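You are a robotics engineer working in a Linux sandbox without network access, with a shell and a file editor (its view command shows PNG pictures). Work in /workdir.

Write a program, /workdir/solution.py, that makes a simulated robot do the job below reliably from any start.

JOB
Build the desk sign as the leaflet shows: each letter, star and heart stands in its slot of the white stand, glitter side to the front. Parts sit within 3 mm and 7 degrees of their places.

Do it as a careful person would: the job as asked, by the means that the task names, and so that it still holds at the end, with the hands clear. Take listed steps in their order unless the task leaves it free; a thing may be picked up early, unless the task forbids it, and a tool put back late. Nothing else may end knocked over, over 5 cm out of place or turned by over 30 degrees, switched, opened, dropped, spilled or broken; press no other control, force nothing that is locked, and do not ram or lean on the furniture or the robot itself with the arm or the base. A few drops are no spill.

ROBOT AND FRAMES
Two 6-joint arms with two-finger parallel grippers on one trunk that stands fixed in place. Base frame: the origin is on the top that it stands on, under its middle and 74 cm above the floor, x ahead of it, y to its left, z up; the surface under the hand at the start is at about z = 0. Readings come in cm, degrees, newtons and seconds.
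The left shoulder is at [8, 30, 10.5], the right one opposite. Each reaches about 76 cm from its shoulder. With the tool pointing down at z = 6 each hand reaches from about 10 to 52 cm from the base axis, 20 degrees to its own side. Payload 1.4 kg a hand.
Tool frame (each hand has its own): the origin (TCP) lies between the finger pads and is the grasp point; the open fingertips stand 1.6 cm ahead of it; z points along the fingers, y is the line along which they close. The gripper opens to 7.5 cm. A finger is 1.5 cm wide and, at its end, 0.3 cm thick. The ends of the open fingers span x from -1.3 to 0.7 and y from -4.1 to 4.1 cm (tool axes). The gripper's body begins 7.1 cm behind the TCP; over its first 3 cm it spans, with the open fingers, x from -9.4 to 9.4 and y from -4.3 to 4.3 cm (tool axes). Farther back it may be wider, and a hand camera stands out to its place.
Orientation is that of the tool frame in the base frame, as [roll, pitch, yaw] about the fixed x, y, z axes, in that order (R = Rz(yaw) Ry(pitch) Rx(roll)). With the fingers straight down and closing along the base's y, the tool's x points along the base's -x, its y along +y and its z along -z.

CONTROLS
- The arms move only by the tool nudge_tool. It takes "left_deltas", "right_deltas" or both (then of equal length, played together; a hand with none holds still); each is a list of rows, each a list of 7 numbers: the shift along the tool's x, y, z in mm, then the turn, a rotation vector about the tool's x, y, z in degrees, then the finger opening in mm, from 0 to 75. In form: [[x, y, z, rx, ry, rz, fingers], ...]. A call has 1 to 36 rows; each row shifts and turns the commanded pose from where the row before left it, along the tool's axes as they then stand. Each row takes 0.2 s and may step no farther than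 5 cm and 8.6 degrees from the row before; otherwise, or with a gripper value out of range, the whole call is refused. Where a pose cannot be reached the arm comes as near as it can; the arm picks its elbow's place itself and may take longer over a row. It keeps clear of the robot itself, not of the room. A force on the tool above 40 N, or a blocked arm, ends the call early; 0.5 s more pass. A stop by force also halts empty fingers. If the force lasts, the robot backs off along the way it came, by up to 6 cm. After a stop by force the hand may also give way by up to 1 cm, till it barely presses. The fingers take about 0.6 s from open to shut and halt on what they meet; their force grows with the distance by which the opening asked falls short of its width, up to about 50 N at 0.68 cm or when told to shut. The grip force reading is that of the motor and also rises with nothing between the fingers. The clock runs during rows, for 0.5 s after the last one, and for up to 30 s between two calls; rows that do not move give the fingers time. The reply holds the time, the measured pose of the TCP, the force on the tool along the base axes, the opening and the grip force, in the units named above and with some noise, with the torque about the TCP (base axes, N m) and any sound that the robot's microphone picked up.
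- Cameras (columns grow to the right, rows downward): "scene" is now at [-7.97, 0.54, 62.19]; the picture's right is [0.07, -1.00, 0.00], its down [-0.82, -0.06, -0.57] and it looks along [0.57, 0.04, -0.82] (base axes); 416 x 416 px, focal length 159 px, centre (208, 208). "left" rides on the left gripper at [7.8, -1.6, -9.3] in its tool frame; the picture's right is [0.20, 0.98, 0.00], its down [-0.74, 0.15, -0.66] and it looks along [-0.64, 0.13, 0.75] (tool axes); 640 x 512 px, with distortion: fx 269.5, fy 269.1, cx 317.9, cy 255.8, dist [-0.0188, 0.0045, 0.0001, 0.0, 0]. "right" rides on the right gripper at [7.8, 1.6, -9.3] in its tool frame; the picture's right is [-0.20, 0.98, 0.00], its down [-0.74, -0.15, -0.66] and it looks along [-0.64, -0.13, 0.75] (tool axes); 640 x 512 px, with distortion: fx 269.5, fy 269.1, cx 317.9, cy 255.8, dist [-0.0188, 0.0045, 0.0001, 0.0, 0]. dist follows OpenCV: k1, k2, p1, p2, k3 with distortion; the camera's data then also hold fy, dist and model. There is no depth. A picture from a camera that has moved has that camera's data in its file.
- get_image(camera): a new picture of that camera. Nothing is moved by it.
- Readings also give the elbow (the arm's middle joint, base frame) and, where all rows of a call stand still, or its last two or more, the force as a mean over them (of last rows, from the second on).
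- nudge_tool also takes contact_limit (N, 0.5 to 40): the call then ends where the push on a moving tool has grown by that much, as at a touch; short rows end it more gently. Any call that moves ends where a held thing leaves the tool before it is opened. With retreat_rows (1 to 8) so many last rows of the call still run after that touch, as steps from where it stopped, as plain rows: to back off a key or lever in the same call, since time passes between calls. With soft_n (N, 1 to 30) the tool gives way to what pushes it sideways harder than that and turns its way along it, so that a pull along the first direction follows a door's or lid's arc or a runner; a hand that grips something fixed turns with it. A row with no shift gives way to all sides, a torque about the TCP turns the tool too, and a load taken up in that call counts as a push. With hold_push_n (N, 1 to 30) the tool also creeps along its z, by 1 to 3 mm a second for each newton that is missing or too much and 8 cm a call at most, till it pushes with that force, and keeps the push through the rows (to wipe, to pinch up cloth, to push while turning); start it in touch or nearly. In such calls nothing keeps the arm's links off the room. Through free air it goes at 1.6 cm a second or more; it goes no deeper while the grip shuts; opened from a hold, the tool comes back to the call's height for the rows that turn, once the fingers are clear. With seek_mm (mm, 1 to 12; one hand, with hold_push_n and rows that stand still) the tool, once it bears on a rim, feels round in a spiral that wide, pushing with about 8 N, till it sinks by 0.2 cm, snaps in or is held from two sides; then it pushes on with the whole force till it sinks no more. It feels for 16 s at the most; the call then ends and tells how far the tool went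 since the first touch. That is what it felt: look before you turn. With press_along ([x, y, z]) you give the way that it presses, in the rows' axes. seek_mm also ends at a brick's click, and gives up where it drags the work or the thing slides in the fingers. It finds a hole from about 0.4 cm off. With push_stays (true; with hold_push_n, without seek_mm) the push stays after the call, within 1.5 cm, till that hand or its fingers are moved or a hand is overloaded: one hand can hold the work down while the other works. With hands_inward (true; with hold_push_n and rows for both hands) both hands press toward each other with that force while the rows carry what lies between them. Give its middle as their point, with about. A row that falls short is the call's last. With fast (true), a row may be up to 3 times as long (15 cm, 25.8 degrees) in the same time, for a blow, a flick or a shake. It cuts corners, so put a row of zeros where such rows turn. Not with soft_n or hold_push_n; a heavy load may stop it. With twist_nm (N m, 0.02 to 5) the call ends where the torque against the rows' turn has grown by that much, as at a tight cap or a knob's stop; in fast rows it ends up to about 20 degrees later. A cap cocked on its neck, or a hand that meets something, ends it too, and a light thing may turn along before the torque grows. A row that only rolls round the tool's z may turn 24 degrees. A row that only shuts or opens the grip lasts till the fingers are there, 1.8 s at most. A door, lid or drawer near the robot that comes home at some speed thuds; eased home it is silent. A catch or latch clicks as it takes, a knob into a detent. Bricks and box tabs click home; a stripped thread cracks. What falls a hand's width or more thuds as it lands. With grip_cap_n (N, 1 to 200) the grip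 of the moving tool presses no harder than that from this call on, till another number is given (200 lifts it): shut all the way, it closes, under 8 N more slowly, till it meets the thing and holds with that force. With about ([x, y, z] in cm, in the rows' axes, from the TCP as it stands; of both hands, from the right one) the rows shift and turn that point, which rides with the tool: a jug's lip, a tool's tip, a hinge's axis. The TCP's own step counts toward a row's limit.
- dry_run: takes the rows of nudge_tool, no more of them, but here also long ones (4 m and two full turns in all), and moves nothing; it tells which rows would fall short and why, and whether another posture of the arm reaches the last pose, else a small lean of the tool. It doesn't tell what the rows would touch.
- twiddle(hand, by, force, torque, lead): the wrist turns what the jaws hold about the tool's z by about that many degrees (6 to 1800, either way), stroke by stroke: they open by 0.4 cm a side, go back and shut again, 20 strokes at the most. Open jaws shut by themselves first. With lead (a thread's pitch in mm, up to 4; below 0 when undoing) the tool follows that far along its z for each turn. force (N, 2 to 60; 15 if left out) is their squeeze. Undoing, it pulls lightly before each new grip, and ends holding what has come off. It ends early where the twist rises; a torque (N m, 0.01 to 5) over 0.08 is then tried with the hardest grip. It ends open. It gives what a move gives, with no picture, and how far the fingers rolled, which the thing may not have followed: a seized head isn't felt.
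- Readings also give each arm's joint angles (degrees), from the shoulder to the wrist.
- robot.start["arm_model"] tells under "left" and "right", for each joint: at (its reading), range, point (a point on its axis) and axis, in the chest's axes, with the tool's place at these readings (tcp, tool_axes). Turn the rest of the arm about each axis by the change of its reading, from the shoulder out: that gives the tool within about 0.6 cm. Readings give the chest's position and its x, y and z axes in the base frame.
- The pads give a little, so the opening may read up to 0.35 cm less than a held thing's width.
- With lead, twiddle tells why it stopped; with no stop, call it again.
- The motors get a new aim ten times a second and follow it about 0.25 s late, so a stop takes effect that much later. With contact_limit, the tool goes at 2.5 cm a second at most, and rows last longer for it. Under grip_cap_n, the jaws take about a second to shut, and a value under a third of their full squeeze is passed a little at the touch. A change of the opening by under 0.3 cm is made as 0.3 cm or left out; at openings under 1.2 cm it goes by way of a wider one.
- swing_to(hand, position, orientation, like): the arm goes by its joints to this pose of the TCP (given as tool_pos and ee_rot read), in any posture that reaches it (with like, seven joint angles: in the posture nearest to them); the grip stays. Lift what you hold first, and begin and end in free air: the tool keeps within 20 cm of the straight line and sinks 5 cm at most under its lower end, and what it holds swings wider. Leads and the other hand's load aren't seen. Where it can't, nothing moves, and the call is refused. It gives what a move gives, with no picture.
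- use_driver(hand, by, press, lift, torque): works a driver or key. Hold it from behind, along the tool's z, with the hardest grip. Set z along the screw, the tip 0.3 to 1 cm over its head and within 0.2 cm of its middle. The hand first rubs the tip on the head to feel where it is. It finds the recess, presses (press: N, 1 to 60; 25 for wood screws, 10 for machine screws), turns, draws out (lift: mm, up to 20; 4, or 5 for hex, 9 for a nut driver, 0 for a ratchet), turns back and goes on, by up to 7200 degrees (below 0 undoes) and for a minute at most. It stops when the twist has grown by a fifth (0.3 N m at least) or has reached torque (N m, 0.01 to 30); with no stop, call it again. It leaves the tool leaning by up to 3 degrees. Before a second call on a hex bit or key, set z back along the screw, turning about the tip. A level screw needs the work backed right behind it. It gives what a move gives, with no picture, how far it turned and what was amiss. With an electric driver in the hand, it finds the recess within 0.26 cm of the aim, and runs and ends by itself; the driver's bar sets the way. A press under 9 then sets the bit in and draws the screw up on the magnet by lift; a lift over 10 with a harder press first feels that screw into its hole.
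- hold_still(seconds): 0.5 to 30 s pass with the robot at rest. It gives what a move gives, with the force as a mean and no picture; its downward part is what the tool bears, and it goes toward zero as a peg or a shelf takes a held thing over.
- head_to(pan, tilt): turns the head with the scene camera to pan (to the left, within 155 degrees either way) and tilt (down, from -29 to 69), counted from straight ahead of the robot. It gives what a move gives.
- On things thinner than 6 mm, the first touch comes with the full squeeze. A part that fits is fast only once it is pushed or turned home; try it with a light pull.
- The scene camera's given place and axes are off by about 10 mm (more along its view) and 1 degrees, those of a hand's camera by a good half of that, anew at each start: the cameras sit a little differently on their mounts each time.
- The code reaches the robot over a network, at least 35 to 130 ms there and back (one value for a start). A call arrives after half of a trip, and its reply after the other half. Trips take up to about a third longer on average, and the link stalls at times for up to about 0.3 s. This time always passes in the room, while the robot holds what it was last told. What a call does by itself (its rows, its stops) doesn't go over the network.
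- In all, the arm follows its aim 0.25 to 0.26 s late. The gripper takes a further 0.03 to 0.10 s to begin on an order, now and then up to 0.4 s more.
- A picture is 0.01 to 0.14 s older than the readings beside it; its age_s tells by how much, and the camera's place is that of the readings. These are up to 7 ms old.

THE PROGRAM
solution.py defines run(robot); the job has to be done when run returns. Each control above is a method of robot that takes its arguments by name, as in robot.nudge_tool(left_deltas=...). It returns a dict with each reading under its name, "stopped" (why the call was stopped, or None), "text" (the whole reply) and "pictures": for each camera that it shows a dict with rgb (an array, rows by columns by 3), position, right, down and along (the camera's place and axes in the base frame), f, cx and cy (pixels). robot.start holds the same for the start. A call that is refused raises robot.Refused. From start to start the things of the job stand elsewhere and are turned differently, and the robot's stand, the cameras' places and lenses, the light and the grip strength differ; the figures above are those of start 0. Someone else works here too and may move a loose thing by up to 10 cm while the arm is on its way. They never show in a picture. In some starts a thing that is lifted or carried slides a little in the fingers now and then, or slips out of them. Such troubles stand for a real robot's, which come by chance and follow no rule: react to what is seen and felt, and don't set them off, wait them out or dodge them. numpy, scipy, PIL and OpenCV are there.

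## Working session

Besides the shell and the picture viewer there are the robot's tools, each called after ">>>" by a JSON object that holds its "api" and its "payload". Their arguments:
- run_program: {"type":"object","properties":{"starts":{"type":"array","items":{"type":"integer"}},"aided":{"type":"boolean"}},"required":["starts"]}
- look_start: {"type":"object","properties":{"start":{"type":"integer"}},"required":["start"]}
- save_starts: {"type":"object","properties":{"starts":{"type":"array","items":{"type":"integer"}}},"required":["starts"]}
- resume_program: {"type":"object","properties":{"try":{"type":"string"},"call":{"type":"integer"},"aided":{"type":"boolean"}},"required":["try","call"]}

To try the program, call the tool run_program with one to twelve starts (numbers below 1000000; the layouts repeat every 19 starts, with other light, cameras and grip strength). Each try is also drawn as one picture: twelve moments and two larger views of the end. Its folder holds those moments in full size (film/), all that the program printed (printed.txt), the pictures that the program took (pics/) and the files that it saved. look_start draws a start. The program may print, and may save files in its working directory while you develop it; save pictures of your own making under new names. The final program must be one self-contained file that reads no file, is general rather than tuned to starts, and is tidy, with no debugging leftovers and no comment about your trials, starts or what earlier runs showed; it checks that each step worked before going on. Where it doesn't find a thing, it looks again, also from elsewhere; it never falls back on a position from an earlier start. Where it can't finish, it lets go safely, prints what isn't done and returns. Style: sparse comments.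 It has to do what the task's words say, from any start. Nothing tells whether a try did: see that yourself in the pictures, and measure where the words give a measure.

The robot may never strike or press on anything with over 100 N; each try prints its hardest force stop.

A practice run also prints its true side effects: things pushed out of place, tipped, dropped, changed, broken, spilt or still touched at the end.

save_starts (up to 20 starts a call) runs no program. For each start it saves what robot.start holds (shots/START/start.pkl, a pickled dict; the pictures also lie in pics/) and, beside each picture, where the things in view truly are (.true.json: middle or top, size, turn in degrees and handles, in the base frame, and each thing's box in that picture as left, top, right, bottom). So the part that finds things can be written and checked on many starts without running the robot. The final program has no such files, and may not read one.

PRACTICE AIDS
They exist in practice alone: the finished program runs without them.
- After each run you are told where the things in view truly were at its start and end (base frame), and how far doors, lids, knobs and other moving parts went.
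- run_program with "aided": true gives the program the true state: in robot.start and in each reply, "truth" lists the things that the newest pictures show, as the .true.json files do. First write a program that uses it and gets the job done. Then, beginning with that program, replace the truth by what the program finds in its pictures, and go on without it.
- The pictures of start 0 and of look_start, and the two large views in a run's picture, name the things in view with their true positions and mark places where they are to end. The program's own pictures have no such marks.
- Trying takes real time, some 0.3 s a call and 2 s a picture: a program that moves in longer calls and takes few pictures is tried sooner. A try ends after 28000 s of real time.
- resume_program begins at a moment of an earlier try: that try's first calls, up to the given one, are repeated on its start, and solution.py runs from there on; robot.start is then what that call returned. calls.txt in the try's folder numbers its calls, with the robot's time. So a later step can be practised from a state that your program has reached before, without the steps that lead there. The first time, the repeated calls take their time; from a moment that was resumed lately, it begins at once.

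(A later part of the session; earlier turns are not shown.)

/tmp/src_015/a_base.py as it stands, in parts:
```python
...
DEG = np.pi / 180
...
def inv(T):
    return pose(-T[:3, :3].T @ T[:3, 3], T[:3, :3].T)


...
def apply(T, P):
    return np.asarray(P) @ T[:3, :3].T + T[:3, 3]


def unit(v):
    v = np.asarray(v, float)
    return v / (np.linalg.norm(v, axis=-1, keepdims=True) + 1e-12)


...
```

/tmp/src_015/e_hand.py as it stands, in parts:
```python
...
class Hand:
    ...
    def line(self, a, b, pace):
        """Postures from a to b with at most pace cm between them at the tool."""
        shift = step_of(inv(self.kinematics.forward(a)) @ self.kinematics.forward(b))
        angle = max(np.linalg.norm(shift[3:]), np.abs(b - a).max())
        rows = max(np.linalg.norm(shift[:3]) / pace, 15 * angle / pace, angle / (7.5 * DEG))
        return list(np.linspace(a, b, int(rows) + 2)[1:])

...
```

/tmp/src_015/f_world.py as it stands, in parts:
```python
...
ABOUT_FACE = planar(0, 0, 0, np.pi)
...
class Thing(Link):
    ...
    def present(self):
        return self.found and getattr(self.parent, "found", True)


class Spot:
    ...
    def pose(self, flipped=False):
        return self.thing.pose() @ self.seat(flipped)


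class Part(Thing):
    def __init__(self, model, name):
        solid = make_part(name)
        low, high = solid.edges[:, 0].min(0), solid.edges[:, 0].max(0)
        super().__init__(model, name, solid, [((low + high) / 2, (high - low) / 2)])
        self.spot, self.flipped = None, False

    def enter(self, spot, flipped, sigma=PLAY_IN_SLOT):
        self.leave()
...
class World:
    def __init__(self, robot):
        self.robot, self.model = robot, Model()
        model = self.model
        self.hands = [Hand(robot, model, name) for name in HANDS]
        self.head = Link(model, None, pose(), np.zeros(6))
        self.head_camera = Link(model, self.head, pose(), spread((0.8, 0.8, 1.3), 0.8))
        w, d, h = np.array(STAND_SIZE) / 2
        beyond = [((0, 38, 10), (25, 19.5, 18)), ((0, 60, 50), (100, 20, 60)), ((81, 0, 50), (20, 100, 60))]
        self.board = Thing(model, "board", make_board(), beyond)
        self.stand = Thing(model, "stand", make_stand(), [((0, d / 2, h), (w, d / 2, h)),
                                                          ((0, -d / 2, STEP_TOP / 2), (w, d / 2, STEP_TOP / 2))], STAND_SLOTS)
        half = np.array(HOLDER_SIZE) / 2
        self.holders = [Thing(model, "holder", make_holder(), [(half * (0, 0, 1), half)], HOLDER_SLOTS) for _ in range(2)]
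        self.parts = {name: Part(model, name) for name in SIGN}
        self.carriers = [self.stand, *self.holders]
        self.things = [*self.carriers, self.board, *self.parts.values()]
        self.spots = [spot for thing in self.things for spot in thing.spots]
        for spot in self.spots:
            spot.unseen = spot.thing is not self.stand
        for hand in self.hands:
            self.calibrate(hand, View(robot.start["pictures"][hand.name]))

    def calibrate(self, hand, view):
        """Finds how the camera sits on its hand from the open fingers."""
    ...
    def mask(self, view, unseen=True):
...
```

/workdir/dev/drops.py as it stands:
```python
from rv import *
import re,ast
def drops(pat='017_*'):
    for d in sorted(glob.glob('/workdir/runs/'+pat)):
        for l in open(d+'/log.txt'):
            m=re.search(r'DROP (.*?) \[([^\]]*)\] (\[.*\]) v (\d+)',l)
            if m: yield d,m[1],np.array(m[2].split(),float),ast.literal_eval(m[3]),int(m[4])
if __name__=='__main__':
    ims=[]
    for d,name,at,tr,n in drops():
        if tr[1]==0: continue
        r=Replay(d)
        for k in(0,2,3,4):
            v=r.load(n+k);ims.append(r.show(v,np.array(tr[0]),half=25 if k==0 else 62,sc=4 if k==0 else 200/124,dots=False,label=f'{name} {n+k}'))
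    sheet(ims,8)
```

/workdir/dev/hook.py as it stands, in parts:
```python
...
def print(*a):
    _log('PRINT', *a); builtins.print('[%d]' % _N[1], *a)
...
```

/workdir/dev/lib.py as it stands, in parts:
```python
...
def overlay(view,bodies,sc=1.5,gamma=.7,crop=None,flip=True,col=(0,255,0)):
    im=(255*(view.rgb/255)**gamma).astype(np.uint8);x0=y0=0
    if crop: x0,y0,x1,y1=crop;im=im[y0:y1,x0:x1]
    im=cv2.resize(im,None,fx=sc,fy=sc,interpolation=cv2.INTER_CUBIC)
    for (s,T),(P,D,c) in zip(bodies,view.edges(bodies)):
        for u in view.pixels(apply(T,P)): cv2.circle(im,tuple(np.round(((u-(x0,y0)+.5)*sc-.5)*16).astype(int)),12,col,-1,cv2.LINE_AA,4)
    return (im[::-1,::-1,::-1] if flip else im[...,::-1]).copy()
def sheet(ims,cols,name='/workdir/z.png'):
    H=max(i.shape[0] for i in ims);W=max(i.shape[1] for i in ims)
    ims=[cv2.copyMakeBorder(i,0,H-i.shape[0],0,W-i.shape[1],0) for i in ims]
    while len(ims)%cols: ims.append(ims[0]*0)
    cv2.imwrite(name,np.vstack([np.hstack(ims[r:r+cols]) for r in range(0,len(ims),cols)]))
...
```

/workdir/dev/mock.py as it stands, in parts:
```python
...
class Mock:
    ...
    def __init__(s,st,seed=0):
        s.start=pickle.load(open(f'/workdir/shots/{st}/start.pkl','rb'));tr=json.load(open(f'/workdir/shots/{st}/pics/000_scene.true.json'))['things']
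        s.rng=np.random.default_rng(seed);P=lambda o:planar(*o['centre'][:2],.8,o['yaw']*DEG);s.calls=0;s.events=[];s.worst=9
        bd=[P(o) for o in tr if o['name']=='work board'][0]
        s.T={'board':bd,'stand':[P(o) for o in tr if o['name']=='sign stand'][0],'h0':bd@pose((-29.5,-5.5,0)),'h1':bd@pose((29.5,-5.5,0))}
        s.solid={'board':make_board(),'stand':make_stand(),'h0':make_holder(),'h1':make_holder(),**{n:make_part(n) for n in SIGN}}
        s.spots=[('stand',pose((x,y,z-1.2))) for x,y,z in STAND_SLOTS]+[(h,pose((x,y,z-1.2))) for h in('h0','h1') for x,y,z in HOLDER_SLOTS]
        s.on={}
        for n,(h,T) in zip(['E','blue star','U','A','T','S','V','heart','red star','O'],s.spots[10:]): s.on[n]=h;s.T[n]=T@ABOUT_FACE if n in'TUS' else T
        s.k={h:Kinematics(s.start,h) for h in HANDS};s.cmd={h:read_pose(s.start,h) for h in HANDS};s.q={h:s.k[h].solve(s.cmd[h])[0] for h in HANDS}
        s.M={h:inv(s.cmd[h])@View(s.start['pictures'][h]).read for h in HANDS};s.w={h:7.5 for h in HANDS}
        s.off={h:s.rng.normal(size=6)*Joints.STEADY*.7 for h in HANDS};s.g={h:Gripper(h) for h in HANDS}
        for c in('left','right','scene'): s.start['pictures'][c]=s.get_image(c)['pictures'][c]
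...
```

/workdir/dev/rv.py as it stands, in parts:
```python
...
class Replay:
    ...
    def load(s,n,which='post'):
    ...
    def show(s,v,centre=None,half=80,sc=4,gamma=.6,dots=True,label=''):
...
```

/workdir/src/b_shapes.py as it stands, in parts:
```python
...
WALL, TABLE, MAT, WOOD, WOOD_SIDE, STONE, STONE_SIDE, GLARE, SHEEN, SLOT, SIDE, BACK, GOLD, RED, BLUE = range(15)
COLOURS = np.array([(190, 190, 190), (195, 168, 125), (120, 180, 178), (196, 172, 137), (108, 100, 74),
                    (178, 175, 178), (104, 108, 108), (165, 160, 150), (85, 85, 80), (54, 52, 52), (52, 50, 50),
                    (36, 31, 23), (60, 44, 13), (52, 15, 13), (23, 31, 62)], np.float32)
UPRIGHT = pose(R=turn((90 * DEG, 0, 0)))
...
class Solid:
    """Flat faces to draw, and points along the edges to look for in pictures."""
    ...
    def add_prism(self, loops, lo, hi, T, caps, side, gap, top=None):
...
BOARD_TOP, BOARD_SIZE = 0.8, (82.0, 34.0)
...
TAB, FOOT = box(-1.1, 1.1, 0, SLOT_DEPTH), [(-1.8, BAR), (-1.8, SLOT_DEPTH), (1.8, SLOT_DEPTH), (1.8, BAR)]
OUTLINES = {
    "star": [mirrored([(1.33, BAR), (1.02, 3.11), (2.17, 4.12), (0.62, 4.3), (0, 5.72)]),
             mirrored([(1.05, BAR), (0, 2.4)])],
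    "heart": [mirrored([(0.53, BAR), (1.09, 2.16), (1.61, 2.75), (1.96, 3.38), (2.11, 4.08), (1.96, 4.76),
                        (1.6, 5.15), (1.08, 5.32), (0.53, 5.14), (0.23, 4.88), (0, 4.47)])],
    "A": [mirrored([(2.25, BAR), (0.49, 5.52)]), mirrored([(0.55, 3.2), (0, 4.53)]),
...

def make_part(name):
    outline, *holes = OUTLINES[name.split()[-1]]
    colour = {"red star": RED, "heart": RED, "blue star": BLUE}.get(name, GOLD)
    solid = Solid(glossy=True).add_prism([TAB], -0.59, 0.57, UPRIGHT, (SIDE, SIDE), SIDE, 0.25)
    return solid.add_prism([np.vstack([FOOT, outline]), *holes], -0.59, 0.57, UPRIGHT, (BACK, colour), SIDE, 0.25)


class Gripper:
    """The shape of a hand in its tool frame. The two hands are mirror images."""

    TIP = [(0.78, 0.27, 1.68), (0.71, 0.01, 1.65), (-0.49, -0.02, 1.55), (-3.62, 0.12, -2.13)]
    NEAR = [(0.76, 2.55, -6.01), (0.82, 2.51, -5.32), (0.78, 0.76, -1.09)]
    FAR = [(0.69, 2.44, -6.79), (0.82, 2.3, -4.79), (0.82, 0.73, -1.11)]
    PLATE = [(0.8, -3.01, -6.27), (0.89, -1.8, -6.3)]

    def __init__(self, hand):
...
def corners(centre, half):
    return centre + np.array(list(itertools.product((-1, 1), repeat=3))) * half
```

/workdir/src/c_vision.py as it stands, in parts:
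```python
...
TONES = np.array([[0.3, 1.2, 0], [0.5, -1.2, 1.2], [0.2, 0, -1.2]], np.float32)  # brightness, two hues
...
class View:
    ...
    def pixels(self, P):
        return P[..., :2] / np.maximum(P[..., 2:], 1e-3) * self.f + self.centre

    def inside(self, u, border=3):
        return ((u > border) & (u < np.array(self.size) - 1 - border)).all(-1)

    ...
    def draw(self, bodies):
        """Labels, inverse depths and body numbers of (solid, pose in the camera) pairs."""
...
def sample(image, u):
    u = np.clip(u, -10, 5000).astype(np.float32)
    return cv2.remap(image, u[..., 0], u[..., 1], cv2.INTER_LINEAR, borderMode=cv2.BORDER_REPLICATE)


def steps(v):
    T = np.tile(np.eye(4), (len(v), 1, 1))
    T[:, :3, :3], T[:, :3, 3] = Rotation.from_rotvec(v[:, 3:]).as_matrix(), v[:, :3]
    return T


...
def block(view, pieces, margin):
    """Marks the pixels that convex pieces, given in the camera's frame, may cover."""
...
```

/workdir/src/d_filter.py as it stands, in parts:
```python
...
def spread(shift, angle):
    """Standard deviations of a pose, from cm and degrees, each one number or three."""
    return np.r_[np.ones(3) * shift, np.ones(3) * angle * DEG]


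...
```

View /workdir/z.png

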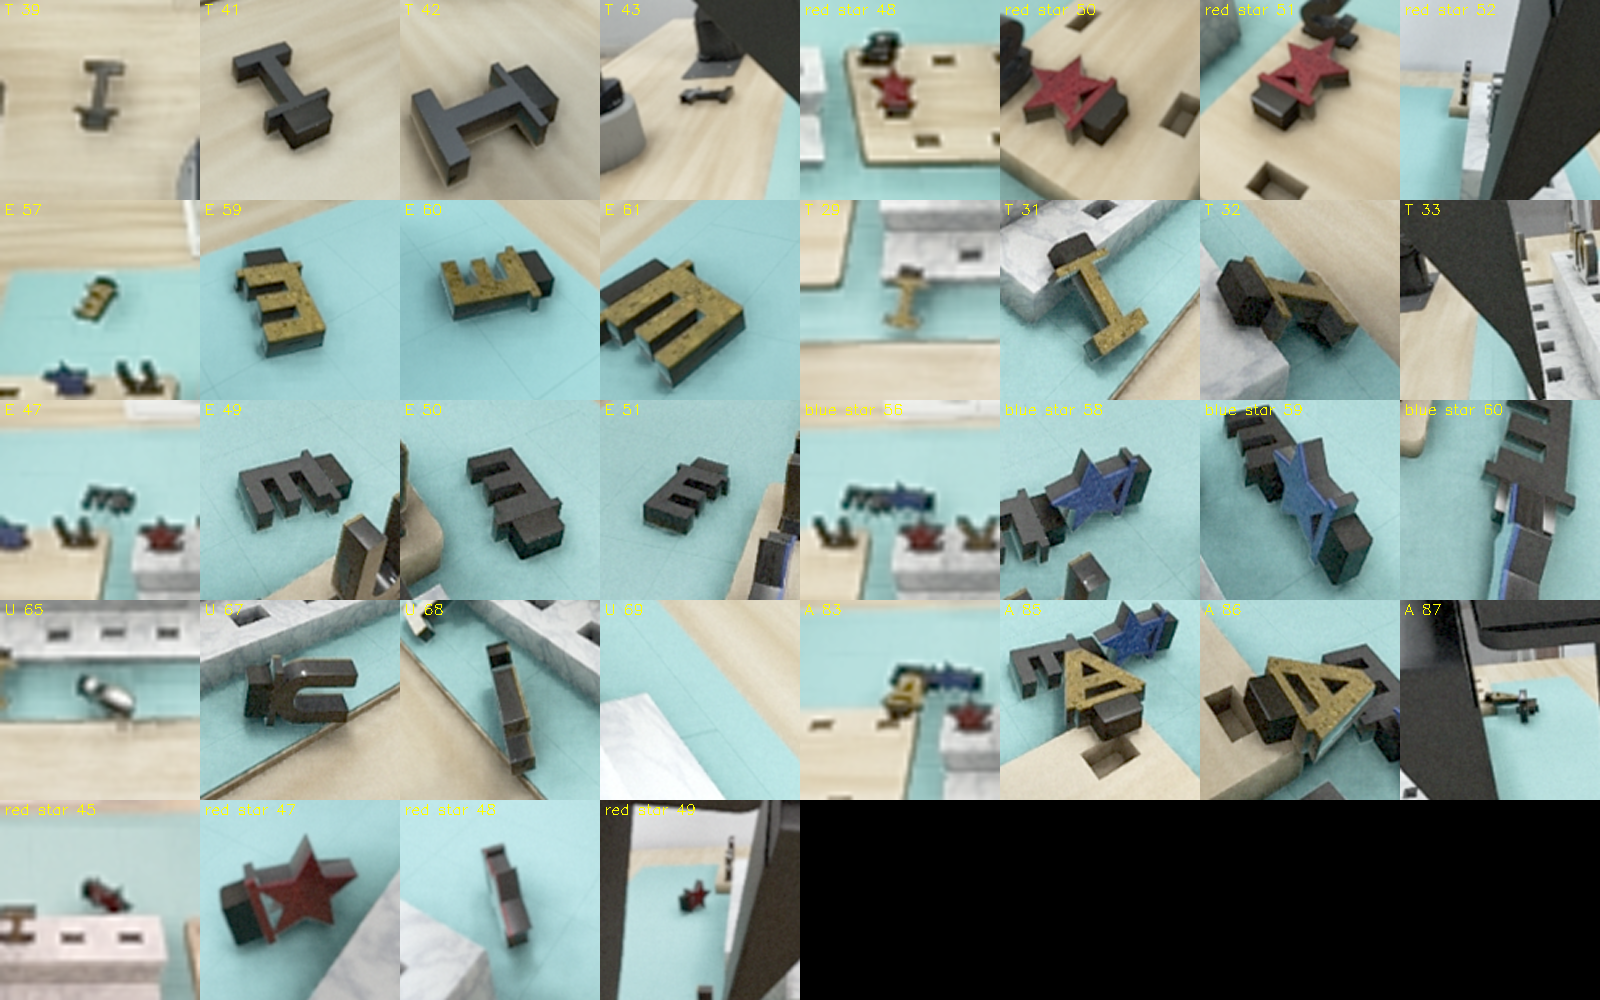

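```bash
cd /workdir/dev; cat > top2.py <<'EOF'
from rv import *
ims=[]
for run,n in(('017_start110',39),('017_start112',83)):
    r=Replay('../runs/'+run);v=r.load(n)
    G=np.stack(np.meshgrid(np.arange(80,-25,-.25),np.arange(90,-90,-.25),indexing='ij'),-1)
    P=apply(inv(v.T),np.dstack([G,G[...,0]*0]));u=v.pixels(P)
    im=(sample(v.rgb,u)*v.inside(u)[...,None]).astype(np.uint8)[...,::-1].copy()
    for x in range(-20,80,10): cv2.line(im,(0,(80-x)*4),(720,(80-x)*4),(0,0,255) if x==0 else (255,0,0),1)
    for y in range(-80,90,10): cv2.line(im,((90-y)*4,0),((90-y)*4,420),(0,0,255) if y==0 else (255,0,0),1)
    ims+=[im,v.rgb.astype(np.uint8)[...,::-1]]
r=Replay('../runs/017_start113')
for n in (28,35):
    v=r.load(n);P=apply(inv(v.T),np.dstack([G,G[...,0]*0]));u=v.pixels(P)
    im=(sample(v.rgb,u)*(v.inside(u)&(P[...,2]>1))[...,None]).astype(np.uint8)[...,::-1].copy()
    for x in range(-20,80,10): cv2.line(im,(0,(80-x)*4),(720,(80-x)*4),(0,0,255) if x==0 else (255,0,0),1)
    for y in range(-80,90,10): cv2.line(im,((90-y)*4,0),((90-y)*4,420),(0,0,255) if y==0 else (255,0,0),1)
    ims.append(im)
sheet(ims,2)
EOF
python top2.py
```

```text
(no output)
```

View /workdir/z.png

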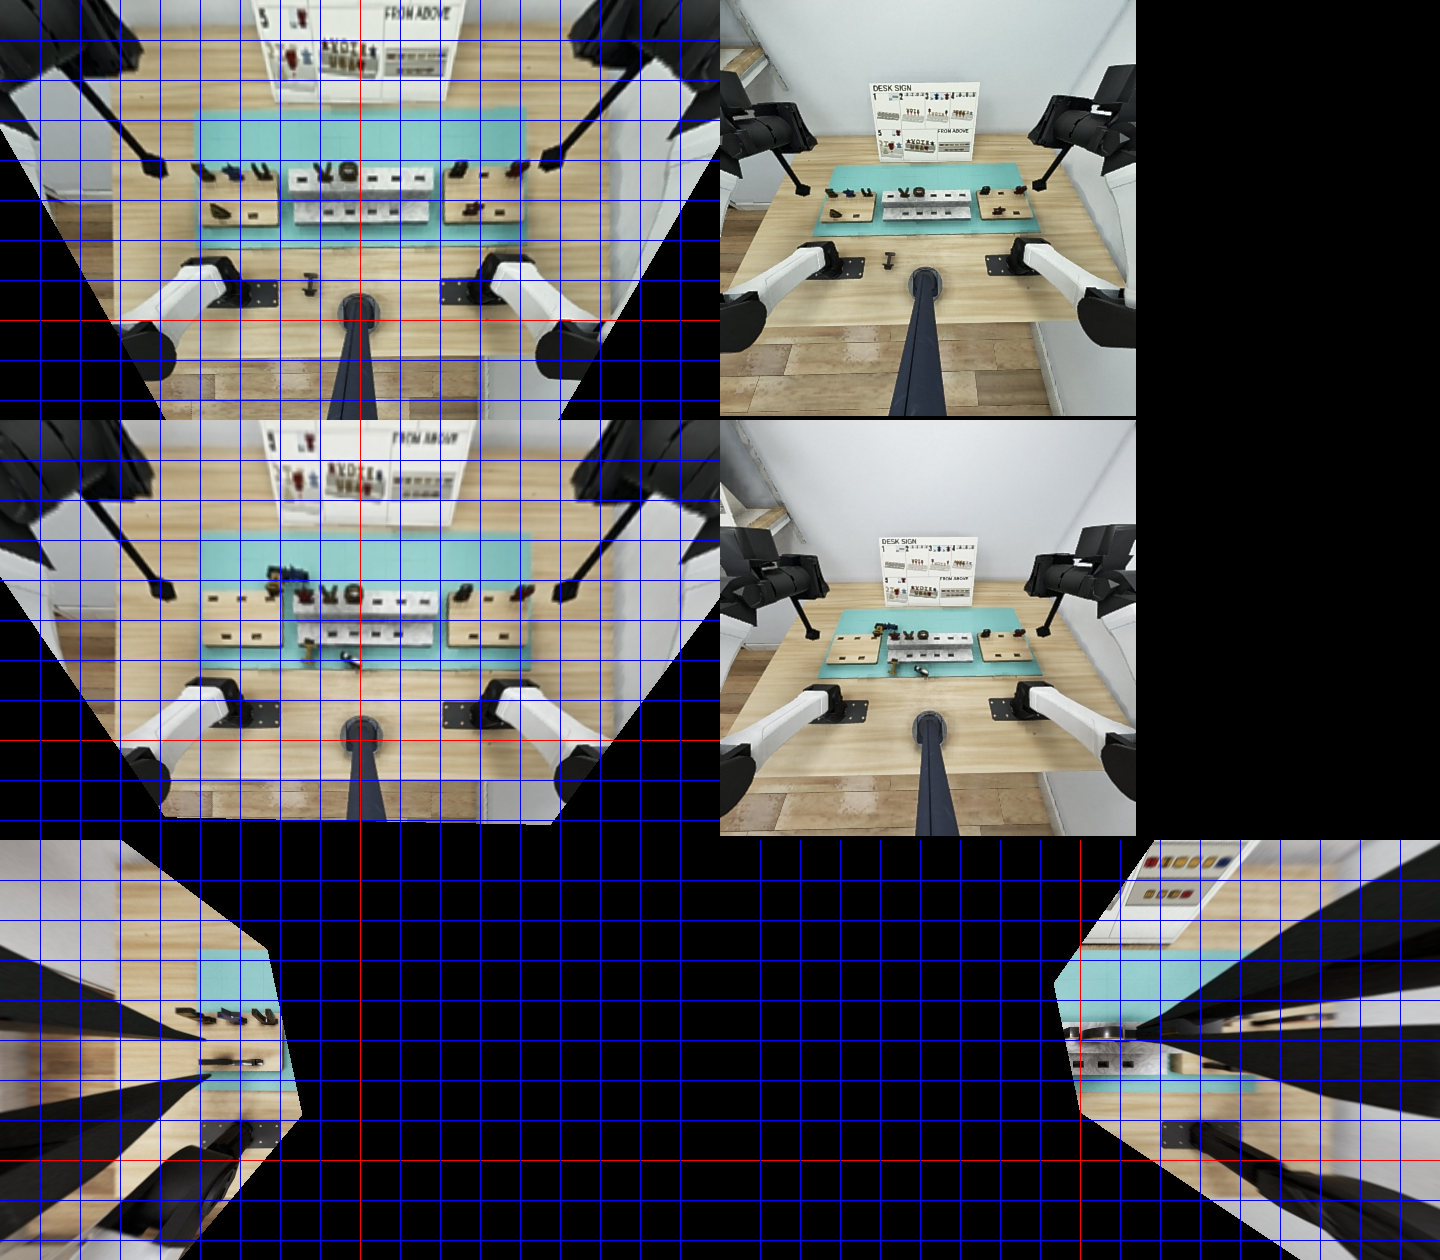

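```bash
cd /workdir; python - <<'EOF'
p='src/c_vision.py';s=open(p).read()
s+='''

def oddness(view, labels):
    """From 1, where something unforeseen shows, to -1 for bare background; 0 where that can't be told."""
    unclear = (view.blocked > 0) | (cv2.dilate(np.uint8(labels >= GLARE), np.ones((3, 3))) > 0)
    odd = np.full(labels.shape, np.inf, np.float32)
    for label in range(GLARE):
        own = (labels == label) & ~unclear
        if own.any():
            light = np.percentile(view.tones[own, 0], 20 if label in (WOOD_SIDE, STONE_SIDE) else 50)
            darker = np.maximum(1 - view.tones[..., 0] / (light + 1), 0)
            tinted = np.linalg.norm(view.hues - np.median(view.hues[own], 0), axis=2)
            np.minimum(odd, np.hypot(darker / 0.5, tinted / 0.3), out=odd, where=cv2.dilate(np.uint8(own), np.ones((5, 5))) > 0)
    return np.where(unclear, 0, np.clip(4 * (odd - 1), -1, 1)).astype(np.float32)


class Cutout:
    """A picture's oddness on a coarse grid about a place."""

    CELL, SIZE = 0.3, 50

    def __init__(self, view, odd, nearness, place):
        self.view, self.back = view, inv(view.T)
        P = apply(self.back, place)
        self.scale = P[2] / self.CELL
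        self.corner = P[:2] / P[2] * self.scale - self.SIZE / 2
        grid = np.stack(np.meshgrid(*[np.arange(self.SIZE) + 0.5] * 2), -1)
        u = (self.corner + grid) / self.scale * view.f + view.centre
        hidden = (nearness * (P[2] - 2.5) > 1) & (odd < 0)
        soft = cv2.GaussianBlur(np.where(hidden, 0.3 * odd, odd), (0, 0), 0.3 * view.f / self.scale)
        self.cells = (sample(soft, u) * view.inside(u)).ravel()

    def index(self, points, poses):
        T = np.float32(self.back @ poses)
        P = T[:, :3, :3] @ np.float32(points.T) + T[:, :3, 3:]
        x, y = (np.clip(P[:, k] / P[:, 2] * np.float32(self.scale) - np.float32(self.corner[k]), 0, self.SIZE - 1)
                for k in (0, 1))
        return y.astype(int) * self.SIZE + x.astype(int)

    def covered(self, points, poses):
        """For each pose, the cells that the points cover."""
        shown = np.zeros((len(poses), self.SIZE ** 2), np.float32)
        shown[np.arange(len(poses))[:, None], self.index(points, poses)] = 1
        return shown


def trace(cutouts, points, poses, at, sigma, brood=30):
    """Breeds from many poses the one in which the points cover the most oddness; steps are taken in the frame at."""
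    def score(T):
        return np.concatenate([sum(c.covered(points, some) @ c.cells for c in cutouts)
                               for some in np.array_split(T, len(T) // 200 + 1)])
    rng, scores = np.random.default_rng(0), score(poses)
    for kept, scale in zip((48, 40, 32, 24, 16, 12, 8, 6, 4, 4, 3, 3), np.geomspace(1, 0.12, 12)):
        v = rng.normal(size=(kept * brood, 6)) * sigma * scale
        v[::brood] = 0
        trials = np.repeat(poses[np.argsort(-scores)[:kept]], brood, 0) @ at @ steps(v) @ inv(at)
        table = score(trials).reshape(kept, brood)
        poses, scores = trials[np.arange(kept) * brood + table.argmax(1)], table.max(1)
    return poses[scores.argmax()]


def purity(cutouts, points, T):
    """The mean oddness under the points, where it can be told."""
    under = np.concatenate([c.cells[c.covered(points, T[None])[0] > 0] for c in cutouts])
    return under.sum() / (np.abs(under).sum() + 5)
'''
open(p,'w').write(s)

p='src/b_shapes.py';s=open(p).read()
a=s.index('def make_part(');b=s.index('class Gripper')
s=s[:a]+'''def part_loops(name):
    outline, *holes = OUTLINES[name.split()[-1]]
    return [np.vstack([FOOT, outline]), *map(np.array, holes)]


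def make_part(name, glitter):
    solid = Solid(glossy=True).add_prism([TAB], -0.59, 0.57, UPRIGHT, (SIDE, SIDE), SIDE, 0.25)
    return solid.add_prism(part_loops(name), -0.59, 0.57, UPRIGHT, (BACK, glitter), SIDE, 0.25)


def fill_part(name, gap):
    """Points all through a part."""
    def inside(loop, p):
        return cv2.pointPolygonTest(np.float32(loop), p, False) > 0
    outline, *holes = part_loops(name)
    grid = itertools.product(np.arange(-2.4, 2.41, gap), np.arange(gap / 2, 6, gap))
    flat = [p for p in grid if inside(TAB, p) or (inside(outline, p) and not any(inside(hole, p) for hole in holes))]
    return np.array([(x, y, z) for x, z in flat for y in np.linspace(-0.48, 0.48, 6)])


'''+s[b:]
open(p,'w').write(s)

p='src/f_world.py';s=open(p).read()
s=s.replace('''        solid = make_part(name)
''','''        self.glitter = {"red star": RED, "heart": RED, "blue star": BLUE}.get(name, GOLD)
        solid, self.points = make_part(name, self.glitter), fill_part(name, 0.2)
''')
s=s.replace('''        self.spot, self.flipped = None, False

    def enter''','''        self.spot, self.flipped, self.middle = None, False, self.points.mean(0)

    def enter''')
s+='''
    def unforeseen(self, view, part):
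        """A picture's oddness if the part is left out, and the inverse depth of what is known."""
        self.mask(view)
        back = inv(view.T)
        block(view, [apply(back, P) for P in self.fixtures], 2)
        labels, nearness, _ = view.draw([(thing.solid, back @ thing.pose())
                                         for thing in self.things if thing.present() and thing is not part])
        return oddness(view, labels), nearness

    def cutout(self, view, part, place):
        return Cutout(view, *self.unforeseen(view, part), place)

    def strays(self, view, part):
        """Places where a picture shows something of about the size of a part that isn't accounted for."""
        odd, nearness = self.unforeseen(view, part)
        count, owner, sizes, middles = cv2.connectedComponentsWithStats(np.uint8((odd > 0.2) & (nearness > 0)))
        places = []
        for k in range(1, count):
            if sizes[k, cv2.CC_STAT_AREA] > 5:
                depth = 1 / np.median(nearness[owner == k]) - 1
                place = apply(view.T, np.r_[(middles[k] - view.centre) / view.f, 1] * depth)
                if (1.5 < sizes[k, cv2.CC_STAT_AREA] * (depth / view.f) ** 2 < 50 and place[0] > -2 and abs(place[1]) < 58
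                        and apply(inv(self.board.pose()), place)[1] < BOARD_SIZE[1] / 2 + 2):
                    places.append(place)
        return places

    def make_out(self, part, cutouts, place):
        """How a loose part lies near a place that several pictures show."""
        grid = place + np.array(list(itertools.product(np.arange(-4, 4.1, 0.4), repeat=3)))
        votes = np.array([c.cells[c.index(grid, pose()[None])[0]] for c in cutouts])
        solid = (votes.min(0) > -0.3) & (votes.sum(0) > 1) & (grid[:, 2] > 0)
        poses = steps(np.c_[np.tile(grid[solid].mean(0) if solid.any() else place, (2500, 1)),
                            Rotation.random(2500, random_state=0).as_rotvec()])
        T = trace(cutouts, part.points, poses @ pose(-part.middle), pose(part.middle), spread(0.35, 10))
        if part.name not in ("E", "S") and sum(self.facing(c.view, part, T) for c in cutouts) < 0:
            T = T @ ABOUT_FACE
        return T

    def facing(self, view, part, T):
        """The pixels that speak for the glitter being on the side where pose T has it, less those against."""
        labels = view.draw([(part.solid, inv(view.T) @ T)])[0]
        tint = view.hues @ np.float32(unit((COLOURS @ TONES)[part.glitter, 1:]))
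        votes = np.clip((tint - 0.36) / 0.12, -1, 1) * (view.blocked == 0) * (view.tones[..., 0] < 150)
        return votes[labels == part.glitter].sum() - votes[labels == BACK].sum()
'''
s=s.replace('''        for hand in self.hands:
            self.calibrate(''','''        self.fixtures = [corners(h.kinematics.base * (1, 1, 0), (4, 10.3, 0.4)) for h in self.hands]
        self.fixtures.append(np.vstack([corners((0, 0, 2), (5.3, 5.3, 2)), corners((-16, 0, 58), (4, 4, 0))]))
        for hand in self.hands:
            self.calibrate(''')
open(p,'w').write(s)
EOF
sed -i 's/make_part(n) for n in SIGN/make_part(n,{"red star":RED,"heart":RED,"blue star":BLUE}.get(n,GOLD)) for n in SIGN/' dev/mock.py
cat > dev/drops2.py <<'EOF'
from drops import *
ims=[];known={}
for d,name,at,tr,n in drops():
    if tr[1]==0: continue
    r=Replay(d);w=r.w;part=w.parts[name];c=np.array(tr[0])
    def load(k):
        v=r.load(k)
        for nm,T in known.get(d,{}).items(): w.parts[nm].found=True;w.parts[nm].parent=None;w.parts[nm].T=T
        return v
    v=load(n);S=w.strays(v,part);print(d[-3:],name,tr,'scene',len(S),sorted(np.linalg.norm(np.array(S)-c,axis=1).round(1))[:6] if S else None)
    cuts=[];row=[]
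    for k in(2,3,4):
        v=load(n+k)
        if not v.eye or np.linalg.norm(v.T[:3,3]-c)>45: continue
        S=w.strays(v,part)
        if not cuts: place=min(S,key=lambda s:np.linalg.norm(s-c))
        if np.linalg.norm(v.pixels(apply(inv(v.T),c))-v.centre)>60: continue
        cuts.append(w.cutout(v,part,place))
    t=time.time();T=w.make_out(part,cuts,place);t=time.time()-t
    known.setdefault(d,{})[name]=T
    print('    views',len(cuts),'err',apply(T,part.boxes[0][0])-c,'tilt %.0f purity %.2f'%(np.arccos(T[2,2])/DEG,purity(cuts,part.points,T)),[round(w.facing(k.view,part,T)) for k in cuts],'%.1fs'%t)
    for k in cuts:
        im=overlay(k.view,[(part.solid,k.back@T)],sc=1,flip=False);u=k.view.pixels(apply(k.back,c)).astype(int)
        row+=[cv2.resize(im[u[1]-60:u[1]+60,u[0]-60:u[0]+60],(150,150)),cv2.resize(np.uint8(127+127*np.repeat(k.cells.reshape(50,50,1),3,2)),(150,150))]
    ims+=row+[row[0]*0]*(6-len(row))
sheet(ims,12)
EOF
cd dev; python drops2.py
```

```text
110 T [[7.9, 12.0, 0.6], 90, 85.0, [0.0, 1.2]] scene 6 [np.float64(0.9), np.float64(18.0), np.float64(24.3), np.float64(26.0), np.float64(48.0), np.float64(51.4)]Traceback (most recent call last):
  File "/workdir/dev/drops2.py", line 19, in <module>
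    t=time.time();T=w.make_out(part,cuts,place);t=time.time()-t
                    ~~~~~~~~~~^^^^^^^^^^^^^^^^^
  File "/workdir/src/f_world.py", line 264, in make_out
    solid = (votes.min(0) > -0.3) & (votes.sum(0) > 1) & (grid[:, 2] > 0)
             ~~~~~~~~~^^^
    return umr_minimum(a, axis, None, out, keepdims, initial, where)
ValueError: zero-size array to reduction operation minimum which has no identity
```

View /workdir/z.png

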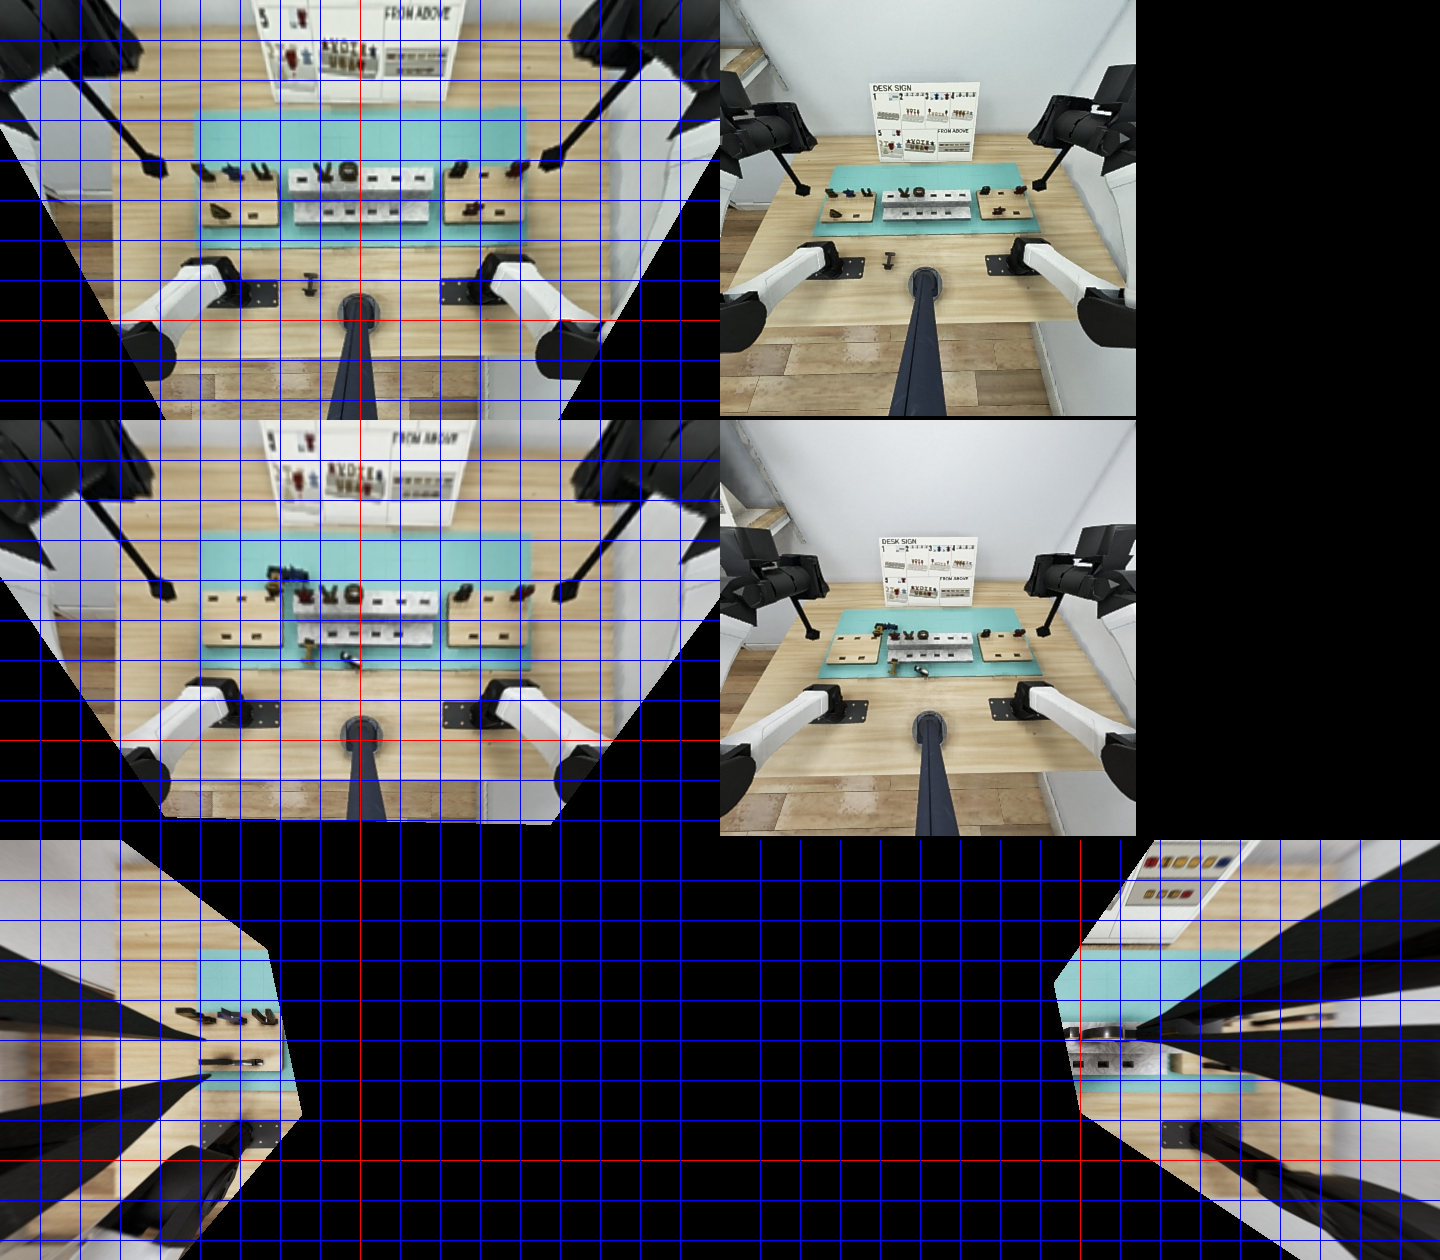

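```bash
cd /workdir/dev; sed -i 's/for k in(2,3,4):/for k in(1,2,3):/; /v.centre)>60/d; s/sorted(np.linalg.norm(np.array(S)-c,axis=1).round(1))\[:6\]/np.sort(np.linalg.norm(np.array(S)-c,axis=1))/' drops2.py; python drops2.py
```

```text
110 T [[7.9, 12.0, 0.6], 90, 85.0, [0.0, 1.2]] scene 6 [ 0.89 18.04 24.27 26.04 48.04 51.39]
    views 3 err [ 0.78  0.45 -0.11] tilt 92 purity 0.96 [1106, 719, 1507] 0.7s
110 red star [[29.2, -24.4, 3.1], 90, -93.0, [2.5, 3.7]] scene 6 [ 1.09 18.04 18.16 24.44 60.52 63.53]
    views 3 err [ 1.28  0.55 -0.13] tilt 90 purity 0.90 [1198, 921, 872] 0.6s
110 E [[46.1, 29.5, 1.4], 90, 73.0, [0.8, 2.0]] scene 7 [ 0.93 29.56 32.8  43.38 61.17 72.19 73.36]
    views 3 err [ 0.66  0.84 -0.07] tilt 89 purity 0.98 [1664, 1016, 802] 0.6s
112 T [[20.4, 12.6, 2.7], 118, 82.0, [0.8, 4.7]] scene 3 [ 0.95 24.57 50.31]
    views 3 err [ 0.47 -0.29 -0.39] tilt 119 purity 0.96 [489, 351, 133] 0.3s
112 E [[39.5, 20.2, 1.4], 90, 170.0, [0.8, 2.0]] scene 4 [ 0.71 27.47 30.23 62.91]
    views 3 err [ 0.68 -0.36 -0.2 ] tilt 87 purity 0.96 [1438, 1134, 1180] 0.4s
112 blue star [[38.6, 15.5, 2.8], 83, -99.0, [0.3, 5.3]] scene 3 [ 1.93 32.29 58.4 ]
    views 3 err [ 0.53 -0.36 -0.1 ] tilt 80 purity 0.95 [387, 637, 556] 0.4s
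112 U [[18.3, 2.5, 2.6], 92, -116.0, [0.6, 4.5]] scene 3 [ 1.19 34.27 40.15]
    views 3 err [ 0.36 -0.11 -0.18] tilt 94 purity 0.86 [678, 814, 0] 0.6s
112 A [[36.1, 20.5, 3.0], 97, -99.0, [2.0, 4.0]] scene 4 [ 1.46 27.3  45.34 61.98]
    views 3 err [ 0.63 -0.34 -0.33] tilt 97 purity 0.95 [1178, 784, 1123] 0.6s
113 red star [[37.2, -13.1, 2.8], 82, -129.0, [0.3, 5.3]] scene 3 [ 1.93 33.35 55.06]
    views 3 err [ 0.52 -0.43 -0.41] tilt 76 purity 0.87 [0, 703, 0] 0.4s
```

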